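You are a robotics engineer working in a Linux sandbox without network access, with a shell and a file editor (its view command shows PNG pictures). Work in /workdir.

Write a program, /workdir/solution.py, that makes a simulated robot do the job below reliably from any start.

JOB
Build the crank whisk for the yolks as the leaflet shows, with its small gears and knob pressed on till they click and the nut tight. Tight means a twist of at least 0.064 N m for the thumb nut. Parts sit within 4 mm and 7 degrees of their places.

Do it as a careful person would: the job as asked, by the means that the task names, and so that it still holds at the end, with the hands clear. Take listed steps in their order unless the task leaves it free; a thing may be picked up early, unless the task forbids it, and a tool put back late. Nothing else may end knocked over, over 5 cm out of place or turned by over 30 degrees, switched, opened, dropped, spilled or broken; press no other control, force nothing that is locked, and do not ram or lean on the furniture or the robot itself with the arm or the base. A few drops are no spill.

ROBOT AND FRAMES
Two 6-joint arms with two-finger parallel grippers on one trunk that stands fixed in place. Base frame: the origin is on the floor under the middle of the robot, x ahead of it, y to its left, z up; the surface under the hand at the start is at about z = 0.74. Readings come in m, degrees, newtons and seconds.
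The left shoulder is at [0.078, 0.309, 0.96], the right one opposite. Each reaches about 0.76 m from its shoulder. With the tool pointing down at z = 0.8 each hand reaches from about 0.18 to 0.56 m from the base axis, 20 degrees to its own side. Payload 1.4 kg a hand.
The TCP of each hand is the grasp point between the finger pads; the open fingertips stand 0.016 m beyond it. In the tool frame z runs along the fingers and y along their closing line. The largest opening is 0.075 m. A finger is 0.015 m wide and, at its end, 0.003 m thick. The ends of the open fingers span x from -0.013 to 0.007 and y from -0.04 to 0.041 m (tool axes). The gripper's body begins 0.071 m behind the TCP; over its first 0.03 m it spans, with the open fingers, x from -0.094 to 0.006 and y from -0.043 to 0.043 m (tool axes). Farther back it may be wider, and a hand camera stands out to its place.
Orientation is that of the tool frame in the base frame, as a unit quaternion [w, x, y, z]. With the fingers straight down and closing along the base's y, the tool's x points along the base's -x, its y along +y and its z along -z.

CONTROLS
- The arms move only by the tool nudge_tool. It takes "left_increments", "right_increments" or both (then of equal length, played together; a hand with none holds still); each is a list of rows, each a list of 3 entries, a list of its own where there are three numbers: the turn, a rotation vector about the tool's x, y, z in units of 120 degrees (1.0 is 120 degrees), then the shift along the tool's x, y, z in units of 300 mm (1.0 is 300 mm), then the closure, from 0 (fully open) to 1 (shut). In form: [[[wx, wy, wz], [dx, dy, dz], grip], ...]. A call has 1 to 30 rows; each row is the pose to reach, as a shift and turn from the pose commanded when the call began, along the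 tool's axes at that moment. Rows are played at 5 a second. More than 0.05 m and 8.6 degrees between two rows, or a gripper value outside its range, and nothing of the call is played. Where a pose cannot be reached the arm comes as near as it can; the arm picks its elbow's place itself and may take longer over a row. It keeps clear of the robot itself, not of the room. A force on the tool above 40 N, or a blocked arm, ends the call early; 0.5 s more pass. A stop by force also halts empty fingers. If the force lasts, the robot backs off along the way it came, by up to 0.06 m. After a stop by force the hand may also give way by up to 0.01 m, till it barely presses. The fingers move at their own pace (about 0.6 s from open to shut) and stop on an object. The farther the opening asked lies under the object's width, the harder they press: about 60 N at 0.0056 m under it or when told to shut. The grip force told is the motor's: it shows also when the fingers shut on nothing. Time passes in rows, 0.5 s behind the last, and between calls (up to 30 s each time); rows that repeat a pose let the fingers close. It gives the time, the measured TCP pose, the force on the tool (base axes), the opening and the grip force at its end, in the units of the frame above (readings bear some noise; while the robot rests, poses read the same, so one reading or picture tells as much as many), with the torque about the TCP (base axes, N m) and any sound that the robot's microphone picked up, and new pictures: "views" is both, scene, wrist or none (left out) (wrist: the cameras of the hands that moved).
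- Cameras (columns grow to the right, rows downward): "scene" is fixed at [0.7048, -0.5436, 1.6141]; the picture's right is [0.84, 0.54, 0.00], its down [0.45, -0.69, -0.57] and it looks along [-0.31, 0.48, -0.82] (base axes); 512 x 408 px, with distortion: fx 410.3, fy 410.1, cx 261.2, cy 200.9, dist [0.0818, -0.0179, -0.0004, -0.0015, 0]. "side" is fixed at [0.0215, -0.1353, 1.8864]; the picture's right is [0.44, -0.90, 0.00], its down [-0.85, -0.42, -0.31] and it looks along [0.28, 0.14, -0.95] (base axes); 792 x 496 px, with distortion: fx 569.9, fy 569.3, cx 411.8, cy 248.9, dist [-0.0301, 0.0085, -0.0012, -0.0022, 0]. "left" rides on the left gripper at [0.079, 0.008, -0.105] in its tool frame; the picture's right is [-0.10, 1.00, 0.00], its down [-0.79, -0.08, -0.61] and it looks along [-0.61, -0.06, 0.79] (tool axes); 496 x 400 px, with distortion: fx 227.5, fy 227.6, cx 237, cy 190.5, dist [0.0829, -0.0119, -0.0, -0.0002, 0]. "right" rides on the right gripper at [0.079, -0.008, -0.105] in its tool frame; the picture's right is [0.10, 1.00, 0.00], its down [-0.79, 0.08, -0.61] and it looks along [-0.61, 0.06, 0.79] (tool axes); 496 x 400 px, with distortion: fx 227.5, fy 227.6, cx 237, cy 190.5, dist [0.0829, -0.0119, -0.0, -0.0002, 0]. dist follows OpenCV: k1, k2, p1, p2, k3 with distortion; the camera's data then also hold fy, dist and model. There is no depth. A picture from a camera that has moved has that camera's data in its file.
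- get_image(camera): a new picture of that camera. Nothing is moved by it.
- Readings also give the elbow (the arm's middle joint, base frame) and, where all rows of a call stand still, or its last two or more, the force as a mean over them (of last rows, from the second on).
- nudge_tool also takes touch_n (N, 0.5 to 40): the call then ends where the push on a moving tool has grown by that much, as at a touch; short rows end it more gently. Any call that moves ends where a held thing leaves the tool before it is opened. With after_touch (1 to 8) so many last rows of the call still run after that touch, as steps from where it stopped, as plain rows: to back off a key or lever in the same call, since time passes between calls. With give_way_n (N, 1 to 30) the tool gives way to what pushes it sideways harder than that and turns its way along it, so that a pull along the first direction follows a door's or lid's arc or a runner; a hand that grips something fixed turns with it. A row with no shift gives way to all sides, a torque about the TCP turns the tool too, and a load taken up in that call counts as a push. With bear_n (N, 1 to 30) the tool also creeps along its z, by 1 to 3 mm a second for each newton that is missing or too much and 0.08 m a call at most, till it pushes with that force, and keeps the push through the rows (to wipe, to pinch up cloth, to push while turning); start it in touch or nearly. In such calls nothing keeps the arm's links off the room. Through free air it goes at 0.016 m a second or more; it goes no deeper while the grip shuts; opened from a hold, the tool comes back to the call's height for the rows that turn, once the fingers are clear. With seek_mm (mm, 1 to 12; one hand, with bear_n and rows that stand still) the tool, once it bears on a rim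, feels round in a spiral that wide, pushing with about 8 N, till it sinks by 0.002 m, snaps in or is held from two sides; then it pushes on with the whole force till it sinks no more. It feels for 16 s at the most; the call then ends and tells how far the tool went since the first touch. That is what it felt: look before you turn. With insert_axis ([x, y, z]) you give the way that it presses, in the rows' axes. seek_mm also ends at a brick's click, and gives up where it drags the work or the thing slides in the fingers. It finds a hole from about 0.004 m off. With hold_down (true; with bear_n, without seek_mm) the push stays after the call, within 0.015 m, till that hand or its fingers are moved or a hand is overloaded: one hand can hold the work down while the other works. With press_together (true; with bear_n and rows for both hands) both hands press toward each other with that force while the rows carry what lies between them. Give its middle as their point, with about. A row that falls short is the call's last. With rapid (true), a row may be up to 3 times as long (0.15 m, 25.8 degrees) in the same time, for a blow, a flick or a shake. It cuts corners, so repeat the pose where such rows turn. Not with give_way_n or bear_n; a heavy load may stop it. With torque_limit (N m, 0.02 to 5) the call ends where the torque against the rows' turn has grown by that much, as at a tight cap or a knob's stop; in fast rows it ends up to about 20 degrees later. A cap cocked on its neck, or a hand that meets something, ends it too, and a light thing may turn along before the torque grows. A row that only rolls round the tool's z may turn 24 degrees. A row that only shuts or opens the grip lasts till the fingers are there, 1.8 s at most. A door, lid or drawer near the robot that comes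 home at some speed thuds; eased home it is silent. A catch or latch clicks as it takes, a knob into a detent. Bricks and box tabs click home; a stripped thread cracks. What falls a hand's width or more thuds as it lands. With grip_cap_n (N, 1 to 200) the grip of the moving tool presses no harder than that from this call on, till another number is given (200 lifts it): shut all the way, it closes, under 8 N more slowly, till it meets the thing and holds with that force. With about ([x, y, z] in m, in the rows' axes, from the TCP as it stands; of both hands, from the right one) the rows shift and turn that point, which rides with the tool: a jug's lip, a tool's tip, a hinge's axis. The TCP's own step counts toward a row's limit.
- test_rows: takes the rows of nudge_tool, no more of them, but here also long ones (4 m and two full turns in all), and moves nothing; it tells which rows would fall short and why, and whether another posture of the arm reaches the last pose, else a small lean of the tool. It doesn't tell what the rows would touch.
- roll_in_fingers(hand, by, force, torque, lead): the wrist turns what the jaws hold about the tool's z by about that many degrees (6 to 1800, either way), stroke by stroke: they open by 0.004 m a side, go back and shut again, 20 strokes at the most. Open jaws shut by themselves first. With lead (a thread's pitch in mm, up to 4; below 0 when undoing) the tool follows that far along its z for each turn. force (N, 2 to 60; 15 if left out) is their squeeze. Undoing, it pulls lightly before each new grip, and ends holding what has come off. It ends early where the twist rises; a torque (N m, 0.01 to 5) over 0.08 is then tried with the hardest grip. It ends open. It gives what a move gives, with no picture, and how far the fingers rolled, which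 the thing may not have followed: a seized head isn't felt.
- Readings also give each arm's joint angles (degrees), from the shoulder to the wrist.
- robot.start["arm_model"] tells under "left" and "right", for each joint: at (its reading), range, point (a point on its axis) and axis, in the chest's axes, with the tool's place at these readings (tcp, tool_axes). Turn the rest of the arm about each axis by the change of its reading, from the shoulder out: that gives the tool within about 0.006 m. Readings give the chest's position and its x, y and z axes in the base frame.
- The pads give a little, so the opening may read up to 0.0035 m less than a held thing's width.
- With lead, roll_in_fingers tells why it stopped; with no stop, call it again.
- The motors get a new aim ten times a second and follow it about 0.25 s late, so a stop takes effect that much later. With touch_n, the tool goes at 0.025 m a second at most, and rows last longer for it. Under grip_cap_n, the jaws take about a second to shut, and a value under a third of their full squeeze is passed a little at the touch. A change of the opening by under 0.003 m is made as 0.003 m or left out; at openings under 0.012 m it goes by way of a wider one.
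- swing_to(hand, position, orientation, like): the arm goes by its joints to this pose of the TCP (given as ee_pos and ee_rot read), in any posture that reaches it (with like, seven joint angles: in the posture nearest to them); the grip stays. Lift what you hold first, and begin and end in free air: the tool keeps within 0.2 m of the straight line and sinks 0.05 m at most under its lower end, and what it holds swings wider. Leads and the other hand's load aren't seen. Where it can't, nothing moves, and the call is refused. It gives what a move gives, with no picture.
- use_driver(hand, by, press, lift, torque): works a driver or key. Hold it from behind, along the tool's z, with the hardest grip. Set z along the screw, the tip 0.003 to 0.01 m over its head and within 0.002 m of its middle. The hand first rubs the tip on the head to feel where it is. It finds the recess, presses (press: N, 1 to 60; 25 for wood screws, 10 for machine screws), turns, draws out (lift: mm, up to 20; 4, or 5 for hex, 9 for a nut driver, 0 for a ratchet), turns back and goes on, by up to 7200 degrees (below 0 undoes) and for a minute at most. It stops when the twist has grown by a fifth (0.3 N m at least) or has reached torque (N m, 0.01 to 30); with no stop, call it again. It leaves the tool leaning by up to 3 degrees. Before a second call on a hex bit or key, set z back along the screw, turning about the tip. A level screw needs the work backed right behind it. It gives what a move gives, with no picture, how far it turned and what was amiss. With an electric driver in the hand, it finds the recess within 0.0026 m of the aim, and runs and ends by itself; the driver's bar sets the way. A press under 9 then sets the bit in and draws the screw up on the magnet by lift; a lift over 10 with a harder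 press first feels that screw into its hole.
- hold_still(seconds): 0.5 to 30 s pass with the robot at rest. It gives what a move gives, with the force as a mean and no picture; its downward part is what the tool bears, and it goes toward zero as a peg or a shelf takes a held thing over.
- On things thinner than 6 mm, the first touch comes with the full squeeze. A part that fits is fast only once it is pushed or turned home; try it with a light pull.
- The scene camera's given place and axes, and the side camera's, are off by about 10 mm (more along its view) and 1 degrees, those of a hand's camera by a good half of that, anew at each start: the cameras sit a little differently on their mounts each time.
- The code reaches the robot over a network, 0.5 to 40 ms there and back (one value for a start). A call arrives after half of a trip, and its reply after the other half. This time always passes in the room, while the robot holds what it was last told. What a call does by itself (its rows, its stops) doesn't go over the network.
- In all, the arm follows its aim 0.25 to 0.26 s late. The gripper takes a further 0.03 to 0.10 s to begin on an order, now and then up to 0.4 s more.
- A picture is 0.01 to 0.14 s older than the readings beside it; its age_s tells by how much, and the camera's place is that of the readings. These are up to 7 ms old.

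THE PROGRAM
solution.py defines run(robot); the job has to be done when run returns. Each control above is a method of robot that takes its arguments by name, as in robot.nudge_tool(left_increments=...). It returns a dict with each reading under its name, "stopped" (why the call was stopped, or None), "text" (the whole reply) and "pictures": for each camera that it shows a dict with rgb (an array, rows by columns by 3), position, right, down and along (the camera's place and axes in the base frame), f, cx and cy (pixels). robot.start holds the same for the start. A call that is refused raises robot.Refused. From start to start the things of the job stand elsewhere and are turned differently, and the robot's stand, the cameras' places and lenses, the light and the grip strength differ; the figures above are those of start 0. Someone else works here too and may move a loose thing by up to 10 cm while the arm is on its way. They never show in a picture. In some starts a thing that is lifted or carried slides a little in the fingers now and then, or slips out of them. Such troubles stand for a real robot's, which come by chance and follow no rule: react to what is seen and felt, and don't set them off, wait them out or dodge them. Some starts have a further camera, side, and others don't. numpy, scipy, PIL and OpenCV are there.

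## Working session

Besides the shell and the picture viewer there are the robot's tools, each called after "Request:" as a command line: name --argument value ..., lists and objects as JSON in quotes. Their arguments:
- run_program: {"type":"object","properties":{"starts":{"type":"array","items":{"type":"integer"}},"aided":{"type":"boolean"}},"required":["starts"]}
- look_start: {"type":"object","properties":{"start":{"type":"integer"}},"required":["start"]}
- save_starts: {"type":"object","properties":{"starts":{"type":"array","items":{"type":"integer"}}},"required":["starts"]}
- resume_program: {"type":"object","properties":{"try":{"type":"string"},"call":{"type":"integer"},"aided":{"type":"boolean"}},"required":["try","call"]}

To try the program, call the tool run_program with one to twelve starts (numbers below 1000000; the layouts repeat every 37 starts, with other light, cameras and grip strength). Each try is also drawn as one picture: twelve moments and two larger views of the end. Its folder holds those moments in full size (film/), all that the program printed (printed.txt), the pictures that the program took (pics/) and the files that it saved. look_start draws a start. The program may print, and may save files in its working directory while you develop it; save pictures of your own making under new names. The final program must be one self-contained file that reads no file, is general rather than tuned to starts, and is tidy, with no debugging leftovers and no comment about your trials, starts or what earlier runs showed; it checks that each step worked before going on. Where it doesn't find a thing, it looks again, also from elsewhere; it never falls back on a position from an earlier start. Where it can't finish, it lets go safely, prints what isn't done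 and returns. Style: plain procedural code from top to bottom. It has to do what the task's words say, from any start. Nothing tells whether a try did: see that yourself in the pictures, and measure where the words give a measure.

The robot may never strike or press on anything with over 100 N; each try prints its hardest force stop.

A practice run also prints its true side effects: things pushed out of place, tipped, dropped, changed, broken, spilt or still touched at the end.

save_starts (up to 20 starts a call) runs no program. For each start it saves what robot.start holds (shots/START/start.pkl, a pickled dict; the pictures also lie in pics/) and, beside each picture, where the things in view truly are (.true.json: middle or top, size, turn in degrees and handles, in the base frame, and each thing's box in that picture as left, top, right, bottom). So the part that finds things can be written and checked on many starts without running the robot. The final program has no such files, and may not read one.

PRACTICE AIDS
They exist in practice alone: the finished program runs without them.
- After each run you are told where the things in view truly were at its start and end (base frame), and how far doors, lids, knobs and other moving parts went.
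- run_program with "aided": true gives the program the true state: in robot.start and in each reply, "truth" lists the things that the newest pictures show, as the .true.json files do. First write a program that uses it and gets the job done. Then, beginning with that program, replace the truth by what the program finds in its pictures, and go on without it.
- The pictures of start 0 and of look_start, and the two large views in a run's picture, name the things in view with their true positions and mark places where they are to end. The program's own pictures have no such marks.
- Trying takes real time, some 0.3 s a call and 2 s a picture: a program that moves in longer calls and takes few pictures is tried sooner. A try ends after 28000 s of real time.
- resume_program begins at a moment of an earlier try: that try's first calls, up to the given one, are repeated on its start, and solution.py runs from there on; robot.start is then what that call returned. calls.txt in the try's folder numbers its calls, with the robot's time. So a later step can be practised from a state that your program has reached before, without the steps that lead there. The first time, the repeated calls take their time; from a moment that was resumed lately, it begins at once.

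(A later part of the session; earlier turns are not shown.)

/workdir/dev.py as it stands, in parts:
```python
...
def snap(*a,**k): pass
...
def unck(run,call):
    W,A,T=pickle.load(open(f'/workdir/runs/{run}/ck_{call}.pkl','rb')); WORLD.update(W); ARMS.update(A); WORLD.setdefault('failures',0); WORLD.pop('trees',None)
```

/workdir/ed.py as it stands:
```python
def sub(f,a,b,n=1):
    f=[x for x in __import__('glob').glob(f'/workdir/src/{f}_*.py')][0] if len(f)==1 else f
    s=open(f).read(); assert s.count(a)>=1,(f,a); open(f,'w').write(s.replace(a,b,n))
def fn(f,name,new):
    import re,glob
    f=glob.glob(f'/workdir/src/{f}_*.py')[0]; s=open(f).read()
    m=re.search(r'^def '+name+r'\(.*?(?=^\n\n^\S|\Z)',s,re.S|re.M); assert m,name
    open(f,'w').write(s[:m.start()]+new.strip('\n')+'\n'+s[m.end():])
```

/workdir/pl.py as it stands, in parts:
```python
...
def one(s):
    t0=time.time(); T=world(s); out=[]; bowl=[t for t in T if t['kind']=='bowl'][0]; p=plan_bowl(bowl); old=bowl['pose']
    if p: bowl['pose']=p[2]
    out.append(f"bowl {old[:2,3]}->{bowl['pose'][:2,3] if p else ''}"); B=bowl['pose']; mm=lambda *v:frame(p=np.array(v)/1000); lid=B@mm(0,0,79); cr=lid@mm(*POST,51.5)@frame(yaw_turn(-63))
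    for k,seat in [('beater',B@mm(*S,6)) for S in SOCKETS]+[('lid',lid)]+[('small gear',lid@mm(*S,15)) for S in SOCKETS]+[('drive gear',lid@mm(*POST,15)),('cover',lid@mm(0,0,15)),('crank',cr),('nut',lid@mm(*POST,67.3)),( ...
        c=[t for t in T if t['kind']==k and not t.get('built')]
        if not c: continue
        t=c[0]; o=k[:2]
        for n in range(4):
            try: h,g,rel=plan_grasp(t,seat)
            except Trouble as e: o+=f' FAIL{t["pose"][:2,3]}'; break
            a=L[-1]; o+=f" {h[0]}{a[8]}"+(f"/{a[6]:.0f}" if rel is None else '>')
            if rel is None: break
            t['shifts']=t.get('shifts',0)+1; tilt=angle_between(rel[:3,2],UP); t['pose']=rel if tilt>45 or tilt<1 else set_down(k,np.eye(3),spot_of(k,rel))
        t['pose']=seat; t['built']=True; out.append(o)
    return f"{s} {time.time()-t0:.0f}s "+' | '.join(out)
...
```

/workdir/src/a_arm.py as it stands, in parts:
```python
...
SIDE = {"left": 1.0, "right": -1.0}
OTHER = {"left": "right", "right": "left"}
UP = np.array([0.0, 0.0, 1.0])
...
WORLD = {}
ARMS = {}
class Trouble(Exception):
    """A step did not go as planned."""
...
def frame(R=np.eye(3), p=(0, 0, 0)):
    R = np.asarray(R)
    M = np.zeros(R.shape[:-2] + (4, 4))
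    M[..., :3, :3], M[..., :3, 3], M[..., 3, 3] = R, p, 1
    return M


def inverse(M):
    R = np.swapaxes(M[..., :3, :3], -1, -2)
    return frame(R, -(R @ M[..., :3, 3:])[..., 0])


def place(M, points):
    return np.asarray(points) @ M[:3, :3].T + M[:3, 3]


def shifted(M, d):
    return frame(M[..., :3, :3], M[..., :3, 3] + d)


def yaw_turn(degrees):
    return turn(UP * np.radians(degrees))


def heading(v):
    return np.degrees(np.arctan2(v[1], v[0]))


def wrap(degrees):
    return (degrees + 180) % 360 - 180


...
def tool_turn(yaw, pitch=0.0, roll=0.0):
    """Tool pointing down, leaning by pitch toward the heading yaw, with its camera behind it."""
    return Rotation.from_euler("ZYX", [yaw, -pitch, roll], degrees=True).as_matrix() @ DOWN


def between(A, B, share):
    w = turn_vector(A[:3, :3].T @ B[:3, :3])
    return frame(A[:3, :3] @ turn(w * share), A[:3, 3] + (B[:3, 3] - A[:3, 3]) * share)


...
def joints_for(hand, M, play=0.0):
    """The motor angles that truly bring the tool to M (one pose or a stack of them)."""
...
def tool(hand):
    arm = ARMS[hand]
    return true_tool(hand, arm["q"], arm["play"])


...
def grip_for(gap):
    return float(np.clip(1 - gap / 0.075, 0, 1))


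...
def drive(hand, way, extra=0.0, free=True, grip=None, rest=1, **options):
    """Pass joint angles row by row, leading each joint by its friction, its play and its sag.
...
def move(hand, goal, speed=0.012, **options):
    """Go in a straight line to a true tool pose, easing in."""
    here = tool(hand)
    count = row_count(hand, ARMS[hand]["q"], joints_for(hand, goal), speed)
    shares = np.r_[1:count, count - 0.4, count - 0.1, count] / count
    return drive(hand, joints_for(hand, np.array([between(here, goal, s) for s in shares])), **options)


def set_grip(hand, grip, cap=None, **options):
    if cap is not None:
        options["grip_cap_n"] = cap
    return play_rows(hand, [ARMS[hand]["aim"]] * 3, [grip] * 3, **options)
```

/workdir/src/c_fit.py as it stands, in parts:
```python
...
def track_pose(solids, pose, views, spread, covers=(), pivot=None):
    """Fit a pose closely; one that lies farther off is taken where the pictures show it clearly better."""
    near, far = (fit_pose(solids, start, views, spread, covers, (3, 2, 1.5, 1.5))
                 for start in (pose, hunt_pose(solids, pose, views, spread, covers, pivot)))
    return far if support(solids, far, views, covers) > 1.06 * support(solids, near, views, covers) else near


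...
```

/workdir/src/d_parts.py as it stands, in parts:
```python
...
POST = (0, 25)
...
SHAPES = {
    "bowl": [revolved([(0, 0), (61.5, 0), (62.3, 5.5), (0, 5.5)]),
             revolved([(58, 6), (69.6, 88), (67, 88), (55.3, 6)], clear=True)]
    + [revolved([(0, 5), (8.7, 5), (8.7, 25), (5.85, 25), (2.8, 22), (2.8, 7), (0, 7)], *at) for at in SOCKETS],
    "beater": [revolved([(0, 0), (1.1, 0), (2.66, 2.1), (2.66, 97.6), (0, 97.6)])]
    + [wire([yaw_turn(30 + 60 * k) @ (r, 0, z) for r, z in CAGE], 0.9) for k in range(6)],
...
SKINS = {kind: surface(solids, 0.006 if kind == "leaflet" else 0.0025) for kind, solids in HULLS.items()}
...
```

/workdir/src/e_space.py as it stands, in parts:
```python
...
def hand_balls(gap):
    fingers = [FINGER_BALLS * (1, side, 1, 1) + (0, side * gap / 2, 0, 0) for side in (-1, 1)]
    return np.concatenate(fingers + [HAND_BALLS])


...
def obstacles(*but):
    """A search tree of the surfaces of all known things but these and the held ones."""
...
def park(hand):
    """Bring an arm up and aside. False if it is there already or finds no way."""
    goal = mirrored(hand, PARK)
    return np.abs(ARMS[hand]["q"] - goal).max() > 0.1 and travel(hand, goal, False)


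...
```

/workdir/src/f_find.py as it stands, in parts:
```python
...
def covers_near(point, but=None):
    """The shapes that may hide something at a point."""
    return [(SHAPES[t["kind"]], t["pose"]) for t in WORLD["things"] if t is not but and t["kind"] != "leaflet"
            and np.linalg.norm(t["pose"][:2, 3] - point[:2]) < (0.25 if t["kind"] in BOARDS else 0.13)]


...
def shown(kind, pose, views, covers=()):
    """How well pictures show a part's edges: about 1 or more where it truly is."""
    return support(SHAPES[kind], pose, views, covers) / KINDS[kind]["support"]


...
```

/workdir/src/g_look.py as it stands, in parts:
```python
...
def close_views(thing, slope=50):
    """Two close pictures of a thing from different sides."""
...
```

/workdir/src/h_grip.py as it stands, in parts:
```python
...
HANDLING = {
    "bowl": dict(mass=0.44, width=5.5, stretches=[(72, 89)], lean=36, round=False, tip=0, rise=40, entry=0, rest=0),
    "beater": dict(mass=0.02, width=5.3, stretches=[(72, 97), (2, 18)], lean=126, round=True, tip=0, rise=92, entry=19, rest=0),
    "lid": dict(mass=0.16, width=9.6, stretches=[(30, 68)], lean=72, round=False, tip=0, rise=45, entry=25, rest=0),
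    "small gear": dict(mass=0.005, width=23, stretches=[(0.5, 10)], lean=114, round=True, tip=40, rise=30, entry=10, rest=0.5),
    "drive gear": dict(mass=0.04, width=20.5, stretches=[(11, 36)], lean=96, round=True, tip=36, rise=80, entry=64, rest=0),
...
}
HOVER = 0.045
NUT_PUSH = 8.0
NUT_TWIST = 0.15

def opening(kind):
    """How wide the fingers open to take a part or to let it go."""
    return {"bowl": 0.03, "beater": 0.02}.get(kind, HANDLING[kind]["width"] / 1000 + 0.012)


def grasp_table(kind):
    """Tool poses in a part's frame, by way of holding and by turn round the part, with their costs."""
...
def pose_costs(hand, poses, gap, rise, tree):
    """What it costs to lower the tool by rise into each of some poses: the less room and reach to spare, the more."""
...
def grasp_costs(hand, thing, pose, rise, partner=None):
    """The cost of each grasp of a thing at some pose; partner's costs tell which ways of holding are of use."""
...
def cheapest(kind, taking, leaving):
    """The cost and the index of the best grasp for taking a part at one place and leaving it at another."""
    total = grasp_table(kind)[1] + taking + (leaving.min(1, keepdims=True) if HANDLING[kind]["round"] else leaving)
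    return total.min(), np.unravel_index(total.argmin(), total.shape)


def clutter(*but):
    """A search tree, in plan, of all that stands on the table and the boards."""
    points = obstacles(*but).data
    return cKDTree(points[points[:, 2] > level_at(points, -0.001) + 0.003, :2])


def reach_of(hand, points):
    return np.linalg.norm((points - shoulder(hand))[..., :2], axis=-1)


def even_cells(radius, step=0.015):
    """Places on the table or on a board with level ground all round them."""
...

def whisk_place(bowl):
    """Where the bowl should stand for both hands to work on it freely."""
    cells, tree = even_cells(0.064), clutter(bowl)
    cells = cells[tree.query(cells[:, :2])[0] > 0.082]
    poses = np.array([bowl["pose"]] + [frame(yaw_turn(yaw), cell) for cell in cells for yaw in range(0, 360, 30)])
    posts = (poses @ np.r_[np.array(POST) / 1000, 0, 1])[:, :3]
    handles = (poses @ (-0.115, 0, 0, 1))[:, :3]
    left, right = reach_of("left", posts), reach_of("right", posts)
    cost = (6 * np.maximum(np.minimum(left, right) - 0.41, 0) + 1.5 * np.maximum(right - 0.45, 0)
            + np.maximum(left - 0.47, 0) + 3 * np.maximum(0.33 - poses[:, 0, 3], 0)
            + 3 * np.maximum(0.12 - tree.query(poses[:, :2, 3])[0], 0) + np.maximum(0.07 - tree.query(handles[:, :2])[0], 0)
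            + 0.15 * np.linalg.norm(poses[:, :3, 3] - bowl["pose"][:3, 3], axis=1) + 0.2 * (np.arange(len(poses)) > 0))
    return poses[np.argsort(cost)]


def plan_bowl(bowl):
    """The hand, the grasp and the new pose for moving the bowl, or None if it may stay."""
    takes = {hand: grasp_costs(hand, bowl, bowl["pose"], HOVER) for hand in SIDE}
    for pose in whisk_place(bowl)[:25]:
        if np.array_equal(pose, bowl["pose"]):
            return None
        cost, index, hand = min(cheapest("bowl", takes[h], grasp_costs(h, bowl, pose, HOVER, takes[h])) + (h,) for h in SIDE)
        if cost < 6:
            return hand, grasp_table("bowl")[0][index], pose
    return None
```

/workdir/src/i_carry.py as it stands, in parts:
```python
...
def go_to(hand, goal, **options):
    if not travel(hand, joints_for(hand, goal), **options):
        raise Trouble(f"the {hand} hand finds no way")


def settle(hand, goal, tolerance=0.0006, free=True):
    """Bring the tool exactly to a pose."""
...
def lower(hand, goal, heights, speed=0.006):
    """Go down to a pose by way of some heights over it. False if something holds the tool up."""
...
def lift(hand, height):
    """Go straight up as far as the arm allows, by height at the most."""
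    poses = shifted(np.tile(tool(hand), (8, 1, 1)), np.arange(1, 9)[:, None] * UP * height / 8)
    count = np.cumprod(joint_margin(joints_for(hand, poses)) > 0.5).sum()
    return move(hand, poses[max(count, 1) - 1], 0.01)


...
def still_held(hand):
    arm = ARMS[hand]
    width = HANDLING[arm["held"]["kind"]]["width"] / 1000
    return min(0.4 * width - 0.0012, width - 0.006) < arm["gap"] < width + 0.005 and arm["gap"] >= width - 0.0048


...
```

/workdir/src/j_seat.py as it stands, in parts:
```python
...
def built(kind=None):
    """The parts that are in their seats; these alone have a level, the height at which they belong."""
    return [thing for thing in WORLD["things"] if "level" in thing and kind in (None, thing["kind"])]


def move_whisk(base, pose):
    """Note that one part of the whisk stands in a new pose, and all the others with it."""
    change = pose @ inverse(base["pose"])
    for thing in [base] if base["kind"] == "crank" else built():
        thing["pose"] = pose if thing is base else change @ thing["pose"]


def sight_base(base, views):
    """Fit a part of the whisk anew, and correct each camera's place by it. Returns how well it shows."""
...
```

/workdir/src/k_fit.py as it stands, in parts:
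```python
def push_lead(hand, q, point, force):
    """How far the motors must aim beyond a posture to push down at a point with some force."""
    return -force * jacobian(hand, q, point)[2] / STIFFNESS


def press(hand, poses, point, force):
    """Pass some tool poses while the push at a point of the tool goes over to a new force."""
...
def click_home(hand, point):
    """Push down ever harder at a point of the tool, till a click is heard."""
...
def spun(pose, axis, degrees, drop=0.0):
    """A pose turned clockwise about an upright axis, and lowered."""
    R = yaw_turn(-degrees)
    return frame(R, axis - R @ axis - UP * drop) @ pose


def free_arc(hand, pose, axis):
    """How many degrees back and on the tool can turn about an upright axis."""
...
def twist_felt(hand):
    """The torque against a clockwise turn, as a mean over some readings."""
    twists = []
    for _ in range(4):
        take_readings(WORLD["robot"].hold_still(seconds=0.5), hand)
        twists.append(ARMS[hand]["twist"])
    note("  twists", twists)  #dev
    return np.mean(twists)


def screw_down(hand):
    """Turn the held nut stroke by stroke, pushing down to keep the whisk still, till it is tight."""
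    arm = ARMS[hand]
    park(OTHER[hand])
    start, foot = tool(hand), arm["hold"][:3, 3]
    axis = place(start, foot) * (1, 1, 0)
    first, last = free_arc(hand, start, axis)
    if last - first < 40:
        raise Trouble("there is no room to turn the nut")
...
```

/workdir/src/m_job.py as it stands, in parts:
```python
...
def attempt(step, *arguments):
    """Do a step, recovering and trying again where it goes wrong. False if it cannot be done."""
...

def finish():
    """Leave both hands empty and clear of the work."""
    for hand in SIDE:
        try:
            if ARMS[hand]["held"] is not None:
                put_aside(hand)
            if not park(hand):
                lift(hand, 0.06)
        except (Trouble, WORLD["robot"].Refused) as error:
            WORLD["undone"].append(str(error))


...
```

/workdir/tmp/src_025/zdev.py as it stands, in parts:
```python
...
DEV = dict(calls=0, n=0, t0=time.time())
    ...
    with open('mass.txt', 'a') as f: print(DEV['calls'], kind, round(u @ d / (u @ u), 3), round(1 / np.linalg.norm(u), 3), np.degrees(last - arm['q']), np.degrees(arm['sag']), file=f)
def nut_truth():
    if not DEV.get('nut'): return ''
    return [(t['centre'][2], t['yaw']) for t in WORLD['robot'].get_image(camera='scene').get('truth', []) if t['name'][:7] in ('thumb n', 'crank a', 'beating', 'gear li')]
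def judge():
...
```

```bash
cd /workdir && python3 - <<'E'
from ed import *
fn('k','screw_down','''
def tighten(hand, start, axis, angle, drop):
    """Bear down hard, so that the lid keeps still, and twist on a little. Returns the torque felt."""
    foot = ARMS[hand]["hold"][:3, 3]
    press(hand, [spun(start, axis, angle - 0.5, drop)] * 2, foot, 2.5 * NUT_PUSH)
    for more in (0.5, 1, 1.5, 2):
        press(hand, [spun(start, axis, angle + more, drop)], foot, 2.5 * NUT_PUSH)
        twist = twist_felt(hand)
        note("  tighten", angle + more, twist, WORLD["reply"][hand + "_force"], nut_truth())  #dev
        if twist > NUT_TWIST:
            break
    press(hand, [spun(start, axis, angle, drop)], foot, 2.5 * NUT_PUSH)
    return twist


def screw_down(hand):
    """Turn the held nut stroke by stroke, pushing down to keep the whisk still, till it is tight."""
    arm = ARMS[hand]
    nut, foot = arm["held"], arm["hold"][:3, 3]
    park(OTHER[hand])
    start = tool(hand)
    axis = place(start, foot) * (1, 1, 0)
    first, last = free_arc(hand, start, axis)
    if last - first < 40:
        raise Trouble("there is no room to turn the nut")
    angle, turned, stops, tight = 0.0, 0.0, 0, False
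    while not tight and turned < THREAD + 1080:
        drop = PITCH * min(turned, THREAD) / 360
        if angle > last - 4:
            press(hand, [spun(start, axis, angle, drop)], foot, 0)
            set_grip(hand, grip_for(opening("nut")))
            back = [spun(start, axis, a, drop) for a in np.r_[angle:first:-6, first]]
            drive(hand, joints_for(hand, np.array(back)), free=False)
            settle(hand, back[-1], 0.0008)
            set_grip(hand, 1.0)
            angle = first
            if not still_held(hand):
                raise Trouble("the nut is no longer on its stud")
            press(hand, [back[-1]], foot, NUT_PUSH)
        elif stops or not turned:
            press(hand, [spun(start, axis, angle, drop)], foot, NUT_PUSH)
        step = np.clip((THREAD - 30 - turned) / 24, 1, 6)
        turns = np.arange(step, min(24.5 * step, last - angle + 2), step)
        poses = np.array([spun(start, axis, angle + t, PITCH * min(turned + t, THREAD) / 360) for t in turns])
        way = joints_for(hand, poses)
        push = np.array([push_lead(hand, q, place(M, foot), NUT_PUSH) for q, M in zip(way, poses)])
        stopped = drive(hand, way, push, free=False, rest=0, torque_limit=0.1)["stopped"]
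        gained = wrap(heading(spun(start, axis, angle)[:2, 1]) - heading(tool(hand)[:2, 1]) - 60) + 60 if stopped else turns[-1]
        note("  turn", round(turned), round(angle), round(angle + gained), arm["twist"], round(1000 * (tool(hand) - start)[2, 3], 1), stopped, nut_truth())  #dev
        angle, turned, stops = angle + gained, turned + gained, (stops + 1) * bool(stopped)
        if stopped:
            tight = tighten(hand, start, axis, angle, PITCH * min(turned, THREAD) / 360) > NUT_TWIST - 0.025 * (stops - 1)
    press(hand, [spun(start, axis, angle - 0.5, PITCH * min(turned, THREAD) / 360)], foot, 0)
    return tight
''')
sub('k','    nut, foot = arm["held"], arm["hold"][:3, 3]\n','    foot = arm["hold"][:3, 3]\n')
sub('k','''    note("  twists", twists)  #dev
''','')
sub('h','NUT_TWIST = 0.15','NUT_TWIST = 0.14\nTHREAD, PITCH = 2160, 0.001')
fn('k','tamp','''
def tip_poses(point):
    """Tool poses, more or less upright, with the tips of the shut fingers at a point."""
    turns = np.array([tool_turn(yaw, lean) for lean in (0, 10, 20, 35) for yaw in range(0, 360, 15)])
    return frame(turns, point - turns @ TIP)


def handiest(goals, *but):
    """The hand and the index of the tool pose that is best reached with shut fingers, the more upright the better."""
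    costs = np.array([pose_costs(hand, goals, 0.0, 0.03, obstacles(*but)) for hand in SIDE]) + 40 * (1 + goals[:, 2, 2])
    if np.isinf(costs).all():
        raise Trouble("no finger can reach the place to push")
    hand, index = np.unravel_index(costs.argmin(), costs.shape)
    return list(SIDE)[hand], index


def tamp(thing):
    """Press a part home from above, with the tips of shut fingers."""
    goals = tip_poses(place(thing["pose"], UP * SKINS[thing["kind"]][:, 2].max()))
    hand, best = handiest(goals, thing)
    set_grip(hand, 1.0)
    go_to(hand, shifted(goals[best], UP * 0.03))
    settle(hand, shifted(goals[best], UP * 0.005))
    lower(hand, goals[best], (0, -0.002), 0.002)
    click_home(hand, TIP)
    lift(hand, 0.04)


def lid_twist():
    """How many degrees the lid stands turned on the bowl."""
    bowl, lid = built("bowl")[0], built("lid")[0]
    sight_base(lid, close_views(lid, 45))
    views, covers = close_views(bowl, 15), covers_near(bowl["pose"][:3, 3], bowl)
    bowl["pose"] = track_pose(SHAPES["bowl"], bowl["pose"], views, [1.5, 1.5, 0.5, 0.02, 0.02, 6], covers)
    note("lid twist", heading((inverse(bowl["pose"]) @ lid["pose"])[:2, 0]), shown("bowl", bowl["pose"], views, covers), nut_truth(True))  #dev
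    snap("twist", views, [("bowl", bowl["pose"]), ("lid", lid["pose"])])  #dev
    return heading((inverse(bowl["pose"]) @ lid["pose"])[:2, 0])


def square_lid():
    """Push the lid back by its handle where it has crept round on the bowl."""
    bowl, lid = built("bowl")[0], built("lid")[0]
    for pushes in range(4):
        twist = lid_twist()
        if abs(twist) < 3 + pushes:
            return
        squared = lid["pose"] @ frame(yaw_turn(-twist))
        way = np.sign(twist) * squared[:3, 1]
        ends = np.concatenate([tip_poses(place(squared, (x, 0, 0.014))) for x in (-0.118, -0.1)])
        balls = hand_balls(0.0)
        for M in ends:
            centres = place(M, balls[:, :3]) - place(M, TIP)
            M[:3, 3] -= way * (0.0107 + (centres @ way + balls[:, 3])[centres[:, 2] < 0.0105].max())
        begins = shifted(ends, -way * (0.008 + 0.125 * np.radians(abs(twist))))
        hand, best = handiest(begins)
        set_grip(hand, 1.0)
        go_to(hand, shifted(begins[best], UP * 0.03))
        if lower(hand, begins[best], (0.015, 0)):
            move(hand, ends[best], 0.001, free=False)
            move(hand, between(ends[best], begins[best], 0.5), 0.002, free=False)
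            unmoved = bowl["pose"]
            move_whisk(lid, squared)
            bowl["pose"] = unmoved
        lift(hand, 0.04)
    raise Trouble("the lid stands turned on the bowl")
''')
sub('h','HOVER = 0.045','HOVER = 0.045\nTIP = np.array([0.0005, 0, 0.016])')
sub('m','''                break
    finish()''','''                break
        else:
            attempt(square_lid)
    finish()''')
fn('h','whisk_place','''
def whisk_places(bowl):
    """Places for the bowl in which both hands can work on it freely, the best first, and no two much alike."""
    cells, tree = even_cells(0.064), clutter(bowl)
    cells = cells[tree.query(cells[:, :2])[0] > 0.082]
    poses = np.array([bowl["pose"]] + [frame(yaw_turn(yaw), cell) for cell in cells for yaw in range(0, 360, 30)])
    posts = (poses @ np.r_[np.array(POST) / 1000, 0, 1])[:, :3]
    handles = (poses @ (-0.115, 0, 0, 1))[:, :3]
    left, right = reach_of("left", posts), reach_of("right", posts)
    cost = (6 * np.maximum(np.minimum(left, right) - 0.41, 0) + 1.5 * np.maximum(right - 0.45, 0)
            + np.maximum(left - 0.47, 0) + 3 * np.maximum(0.33 - poses[:, 0, 3], 0)
            + 3 * np.maximum(0.12 - tree.query(poses[:, :2, 3])[0], 0) + np.maximum(0.1 - tree.query(handles[:, :2])[0], 0)
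            + 0.15 * np.linalg.norm(poses[:, :3, 3] - bowl["pose"][:3, 3], axis=1) + 0.2 * (np.arange(len(poses)) > 0))
    for _ in range(min(25, len(poses))):
        best = cost.argmin()
        yield cost[best], poses[best]
        cost[(np.linalg.norm(handles - handles[best], axis=1) < 0.06) & (np.linalg.norm(posts - posts[best], axis=1) < 0.04)] += 0.1
        cost[best] = np.inf


def taking_cost(thing, others):
    """The cost of the best grasp of a loose part among some other things, 15 at the most."""
    things, WORLD["things"] = WORLD["things"], others
    cost = min((grasp_costs(hand, thing, thing["pose"], HOVER) + grasp_table(thing["kind"])[1]).min() for hand in SIDE)
    WORLD["things"] = things
    return min(cost, 15)


def hindrance(bowl, pose):
    """How much harder the whisk, built in some pose, makes it to take the parts near it."""
    others, total = [thing for thing in WORLD["things"] if thing is not bowl], 0.0
    whisk = [dict(kind="bowl", pose=pose), dict(kind="lid", pose=shifted(pose, UP * 0.078))]
    for thing in others:
        if thing["kind"] in HANDLING and np.linalg.norm((thing["pose"] - pose)[:2, 3]) < 0.26:
            cost = taking_cost(thing, others + whisk[:1 if thing["kind"] in ("beater", "lid") else 2])
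            if cost > 5:
                total += max(cost - max(taking_cost(thing, others), 5), 0)
    return total
''')
fn('h','plan_bowl','''
def plan_bowl(bowl):
    """The hand, the grasp and the new pose for moving the bowl, or None if it may stay."""
    takes = {hand: grasp_costs(hand, bowl, bowl["pose"], HOVER) for hand in SIDE}
    best, plan = np.inf, None
    for cost, pose in whisk_places(bowl):
        if cost > best - 0.03:
            break
        option = None
        if not np.array_equal(pose, bowl["pose"]):
            effort, index, hand = min(cheapest("bowl", takes[h], grasp_costs(h, bowl, pose, HOVER, takes[h])) + (h,) for h in SIDE)
            if effort > 6:
                continue
            option = hand, grasp_table("bowl")[0][index], pose
        note("  place", cost, pose[:2, 3], heading(pose[:2, 0]), hindrance(bowl, pose))  #dev
        cost += 0.05 * hindrance(bowl, pose)
        if cost < best:
            best, plan = cost, option
    return plan
''')
sub('h','''        note("  place", cost, pose[:2, 3], heading(pose[:2, 0]), hindrance(bowl, pose))  #dev
        cost += 0.05 * hindrance(bowl, pose)
''','''        base = cost  #dev
        cost += 0.05 * hindrance(bowl, pose)
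        note("  place", base, cost, pose[:2, 3], heading(pose[:2, 0]))  #dev
''')
sub('src/zdev.py','''def nut_truth():
    if not DEV.get('nut'): return \'\'''','''def nut_truth(always=False):
    if not (DEV.get('nut') or always): return \'\'''')
sub('src/zdev.py',"[(t['centre'][2], t['yaw']) for t","[(t['name'][:7], t['yaw']) for t")
E
cat > t.py <<'E'
from dev import *
def note(*a): print(*[round(float(x),2) if isinstance(x,(float,np.floating)) else x for x in a])
for s in (2,4,6):
    c=min(int(f.split('_')[-1][:-4]) for f in glob.glob(f'runs/025_start{s}/ck_*')); unck(f'025_start{s}',c); t0=time.time()
    b=[t for t in WORLD['things'] if t['kind']=='bowl'][0]; p=plan_bowl(b); print(s,p and (p[0],p[2][:2,3]),time.time()-t0)
print({k:np.isfinite(grasp_table(k)[1]).sum() for k in HANDLING})
E
python3 t.py; cat pl.py | head -50
```

```text
2 ('left', array([ 0.4 , -0.07])) 19.105188131332397
4 ('left', array([ 0.33, -0.15])) 3.27604603767395
6 ('left', array([0.45, 0.2 ])) 2.419393539428711
{'bowl': np.int64(3096), 'beater': np.int64(18396), 'lid': np.int64(8675), 'small gear': np.int64(16308), 'drive gear': np.int64(7308), 'cover': np.int64(3623), 'crank': np.int64(5348), 'nut': np.int64(14652), 'knob': np.int64(16308)}
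# offline planner check on all layouts, from the true poses
from dev import *
import json
from multiprocessing import Pool
NAME={'beating bowl':'bowl','wire beater':'beater','gear lid':'lid','gear cover':'cover','crank arm':'crank','thumb nut':'nut','crank knob':'knob','beater board':'wooden board','gear board':'green board','whisk leaflet':'leaflet'}
def truth(s):
    tr=[]
    for f in glob.glob(f'shots/{s}/pics/*.true.json'):
        d=json.load(open(f))
        for t in d.get('things',d):
            if not any(u['name']==t['name'] and np.linalg.norm(np.subtract(u['centre'],t['centre']))<.005 for u in tr): tr.append(t)
    return tr
def world(s):
    tr=truth(s); reset(); T=WORLD['things']=[]; b=np.array([t for t in tr if t['name']=='beating bowl'][0]['centre']); WORLD['table']=(b[0]-.19,b[1]-.61,b[1]+.61)
    for h in SIDE: ARMS[h].update(q=mirrored(h,PARK),gap=.075,errors=ERROR_MEAN*np.r_[np.zeros(18),np.ones(5)])
    rng=np.random.default_rng(s)
    for t in sorted(tr,key=lambda t:'board' not in t['name']):
        k=NAME.get(t['name'],t['name'])
        if k=='leaflet': continue
        if k in BOARDS: T.append(dict(kind=k,pose=frame(yaw_turn(t['yaw']),np.r_[t['centre'][:2],TABLE]))); continue
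        R=yaw_turn(t['yaw'])@turn([0,np.radians(t['tilt']),0]); S=SKINS[k]; M=frame(R,t['centre']-R@((S.min(0)+S.max(0))/2))
        if t['tilt']: M=set_down(k,R,spot_of(k,M))
        T.append(dict(kind=k,pose=M))
    T.append(dict(kind='leaflet',pose=frame(yaw_turn(-90)@turn([np.radians(72),0,0]),[b[0]+.29,b[1],TABLE])))
    return T
L=[]
def note(*a): L.append(a)
import dev; dev.note=note
def one(s):
    t0=time.time(); T=world(s); out=[]; bowl=[t for t in T if t['kind']=='bowl'][0]; p=plan_bowl(bowl); old=bowl['pose']
    if p: bowl['pose']=p[2]
    out.append(f"bowl {old[:2,3]}->{bowl['pose'][:2,3] if p else ''}"); B=bowl['pose']; mm=lambda *v:frame(p=np.array(v)/1000); lid=B@mm(0,0,79); cr=lid@mm(*POST,51.5)@frame(yaw_turn(-63))
    for k,seat in [('beater',B@mm(*S,6)) for S in SOCKETS]+[('lid',lid)]+[('small gear',lid@mm(*S,15)) for S in SOCKETS]+[('drive gear',lid@mm(*POST,15)),('cover',lid@mm(0,0,15)),('crank',cr),('nut',lid@mm(*POST,67.3)),('knob',cr@mm(58.1,0,3.3))]:
        c=[t for t in T if t['kind']==k and not t.get('built')]
        if not c: continue
        t=c[0]; o=k[:2]
        for n in range(4):
            try: h,g,rel=plan_grasp(t,seat)
            except Trouble as e: o+=f' FAIL{t["pose"][:2,3]}'; break
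            a=L[-1]; o+=f" {h[0]}{a[8]}"+(f"/{a[6]:.0f}" if rel is None else '>')
            if rel is None: break
            t['shifts']=t.get('shifts',0)+1; tilt=angle_between(rel[:3,2],UP); t['pose']=rel if tilt>45 or tilt<1 else set_down(k,np.eye(3),spot_of(k,rel))
        t['pose']=seat; t['built']=True; out.append(o)
    return f"{s} {time.time()-t0:.0f}s "+' | '.join(out)
if __name__=='__main__':
    with Pool(2) as P:
        for r in P.imap(one,[int(a) for a in sys.argv[1:]]): print(r,flush=True)
```

```bash
cd /workdir && ls && wc -l src/*.py && cat build.sh final.sh
```

```text
L
__pycache__
ba0.py
ba1.py
ba2.py
ba3.py
build.sh
ck.txt
dev.py
dims.py
ed.py
ev.py
final.sh
kin0.py
meas.py
mont.py
nutlog.py
pics
pl.py
runs
shots
solution.py
src
start0
survey_design.py
t.py
tmp
tr.py
   328 src/a_arm.py
   240 src/b_calib.py
    40 src/base.py
   256 src/c_fit.py
    98 src/d_parts.py
   182 src/e_space.py
    49 src/exp2.py
    53 src/exp3.py
    54 src/exp4.py
    13 src/exp5.py
     3 src/exp6.py
    33 src/exp7.py
    44 src/exp8.py
    22 src/exp9.py
    30 src/exp_cal.py
    13 src/exp_move.py
   292 src/f_find.py
   179 src/g_look.py
   238 src/h_grip.py
   179 src/i_carry.py
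   151 src/j_seat.py
   214 src/k_fit.py
   142 src/m_job.py
    79 src/zdev.py
  2932 total
#!/bin/bash
# build.sh [extra files]: concatenates src/[a-y]_*.py and the extras into solution.py
cd /workdir; cat src/[a-y]_*.py "$@" > solution.py; python3 -m py_compile solution.py && wc -l solution.py
#!/bin/bash
# final.sh: builds the self-contained solution.py without dev lines
cd /workdir; cat src/[a-y]_*.py | grep -v '#dev$' > solution.py; python3 -m py_compile solution.py && wc -l solution.py; python3 -m pyflakes solution.py 2>/dev/null; grep -n 'note(\|snap(\|checkpoint(\|DEV\|traceback' solution.py
```

```bash
cd /workdir && cat src/m_job*.py
```

```text
# The leaflet's steps: each part, the part that bears it, and its seat on that one.
STEPS = [("beater", "bowl", in_mm(*at, 7)) for at in SOCKETS] + [("lid", "bowl", in_mm(0, 0, 78))] \
    + [("small gear", "lid", in_mm(*at, 15.5)) for at in SOCKETS] \
    + [("drive gear", "lid", in_mm(*POST, 15)), ("cover", "lid", in_mm(0, 0, 15)),
       ("crank", "lid", in_mm(*POST, 51.5, -63)), ("nut", "lid", in_mm(*POST, 67.5)),
       ("knob", "crank", in_mm(58.1, 0, 3.3))]
CLICKING = ("small gear", "knob")


def stand_bowl():
    """Find the bowl, and move it if it is not in a good place for the work."""
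    for moves in range(6):
        bowl = loose("bowl")
        views = inspect(bowl)
        if views:
            plan = plan_bowl(bowl) if bowl.get("shifts", 0) < 1 and WORLD["failures"] < 4 else None
            if plan is None:
                bowl["level"] = level_at(bowl["pose"][None, :3, 3])[0]
                return
            hand, grasp, pose = plan
            pick(hand, bowl, grasp, views)
            put(hand, pose)
            bowl["shifts"] = 1
    raise Trouble("the bowl is not to be seen")


def seen_seated(thing, base, seat):
    """Whether close pictures show a part in its seat; it is looked at from new sides while they don't."""
    kind, solids = thing["kind"], SHAPES[thing["kind"]]
    for _ in range(3):
        views = close_views(thing, 35)
        sight_base(base, views)
        covers = covers_near(thing["pose"][:3, 3], thing)
        pose = hunt_pose(solids, thing["pose"], views, [1, 1, 1.5, 2, 2, 3], covers)
        pose = fit_pose(solids, pose, views, [2, 2, 2, 2, 2, 5], covers, (3, 2, 1.5))
        error = seat_error(dict(thing, pose=pose), base, seat)
        note("check", kind, shown(kind, pose, views, covers), error)  #dev
        snap("check " + kind, views, [(kind, pose), (base["kind"], base["pose"])])  #dev
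        if shown(kind, pose, views, covers) > 0.5:
            thing["pose"] = pose
            if (np.abs(error) < (3.5, 3, 7, 6)).all():
                return True
    return False


def fit_part(kind, bearer, seat):
    """One step of the leaflet."""
    base = built(bearer)[0]
    held = [hand for hand in SIDE if ARMS[hand]["held"] is not None]
    hand = held[0] if held else fetch(kind, base["pose"] @ seat)
    thing = ARMS[hand]["held"]
    line_up(hand, base, seat)
    checkpoint("over " + kind)  #dev
    WORLD["clicked"] = False
    for spread in (0.002, 0.0035):
        aim(hand, base, seat)
        if insert(hand, base, seat, spread) < 3:
            break
    else:
        raise Trouble(f"the {kind} does not go into its seat")
    if kind in CLICKING and angle_between(tool(hand)[:3, 2], -UP) < 38:
        click_home(hand, ARMS[hand]["hold"][:3, 3])
    done = screw_down(hand) if kind == "nut" else True
    let_go(hand)
    thing["level"] = base["level"] + seat[2, 3]
    lift(hand, 0.04)
    seated = seen_seated(thing, base, seat)
    for _ in range(2):
        if kind in CLICKING and not WORLD["clicked"]:
            tamp(thing)
            seated = seen_seated(thing, base, seat)
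    if not seated or not done or (kind in CLICKING and not WORLD["clicked"]):
        WORLD["undone"].append(f"the {kind} may not be home")


def recover(trouble):
    """Get the hands free and clear after a step has gone wrong, and look for what was lost."""
    lost = []
    for hand, arm in ARMS.items():
        play_rows(hand, [arm["aim"]], [arm["grip"]])
        thing = arm["held"]
        if thing is not None and not still_held(hand):
            lost.append(spot_of(thing["kind"], tool(hand) @ arm["hold"]))
            let_go(hand)
            forget(thing)
        if posture_room(hand, arm["q"][None], other=False)[0] < 0.02:
            lift(hand, 0.05)
    if isinstance(trouble, Lost):
        find_whisk()
        return
    for hand, arm in ARMS.items():
        if arm["held"] is not None:
            put_aside(hand)
    for spot in lost:
        seek(spot)


def attempt(step, *arguments):
    """Do a step, recovering and trying again where it goes wrong. False if it cannot be done."""
    trouble = None
    for WORLD["failures"] in range(8):
        try:
            if trouble is not None:
                recover(trouble)
            step(*arguments)
            return True
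        except (Trouble, WORLD["robot"].Refused) as error:
            trouble = error
            note("TROUBLE", error, [l.split(", in ")[-1] for l in traceback.format_exc().split("\n") if "File" in l])  #dev
    WORLD["undone"].append(str(trouble))
    return False


def finish():
    """Leave both hands empty and clear of the work."""
    for hand in SIDE:
        try:
            if ARMS[hand]["held"] is not None:
                put_aside(hand)
            if not park(hand):
                lift(hand, 0.06)
        except (Trouble, WORLD["robot"].Refused) as error:
            WORLD["undone"].append(str(error))


def run(robot):
    robot = Counted(robot)  #dev
    begin(robot)
    if attempt(survey) and attempt(stand_bowl):
        for step in STEPS[len(built()) - 1:]:
            checkpoint("before " + step[0])  #dev
            if not attempt(fit_part, *step):
                break
        else:
            attempt(square_lid)
    finish()
    left = [step[0] for step in STEPS[max(len(built()) - 1, 0):]]
    for line in WORLD["undone"] + ["not fitted: " + ", ".join(left)] * bool(left):
        print("Not done:", line)
    judge()  #dev
```

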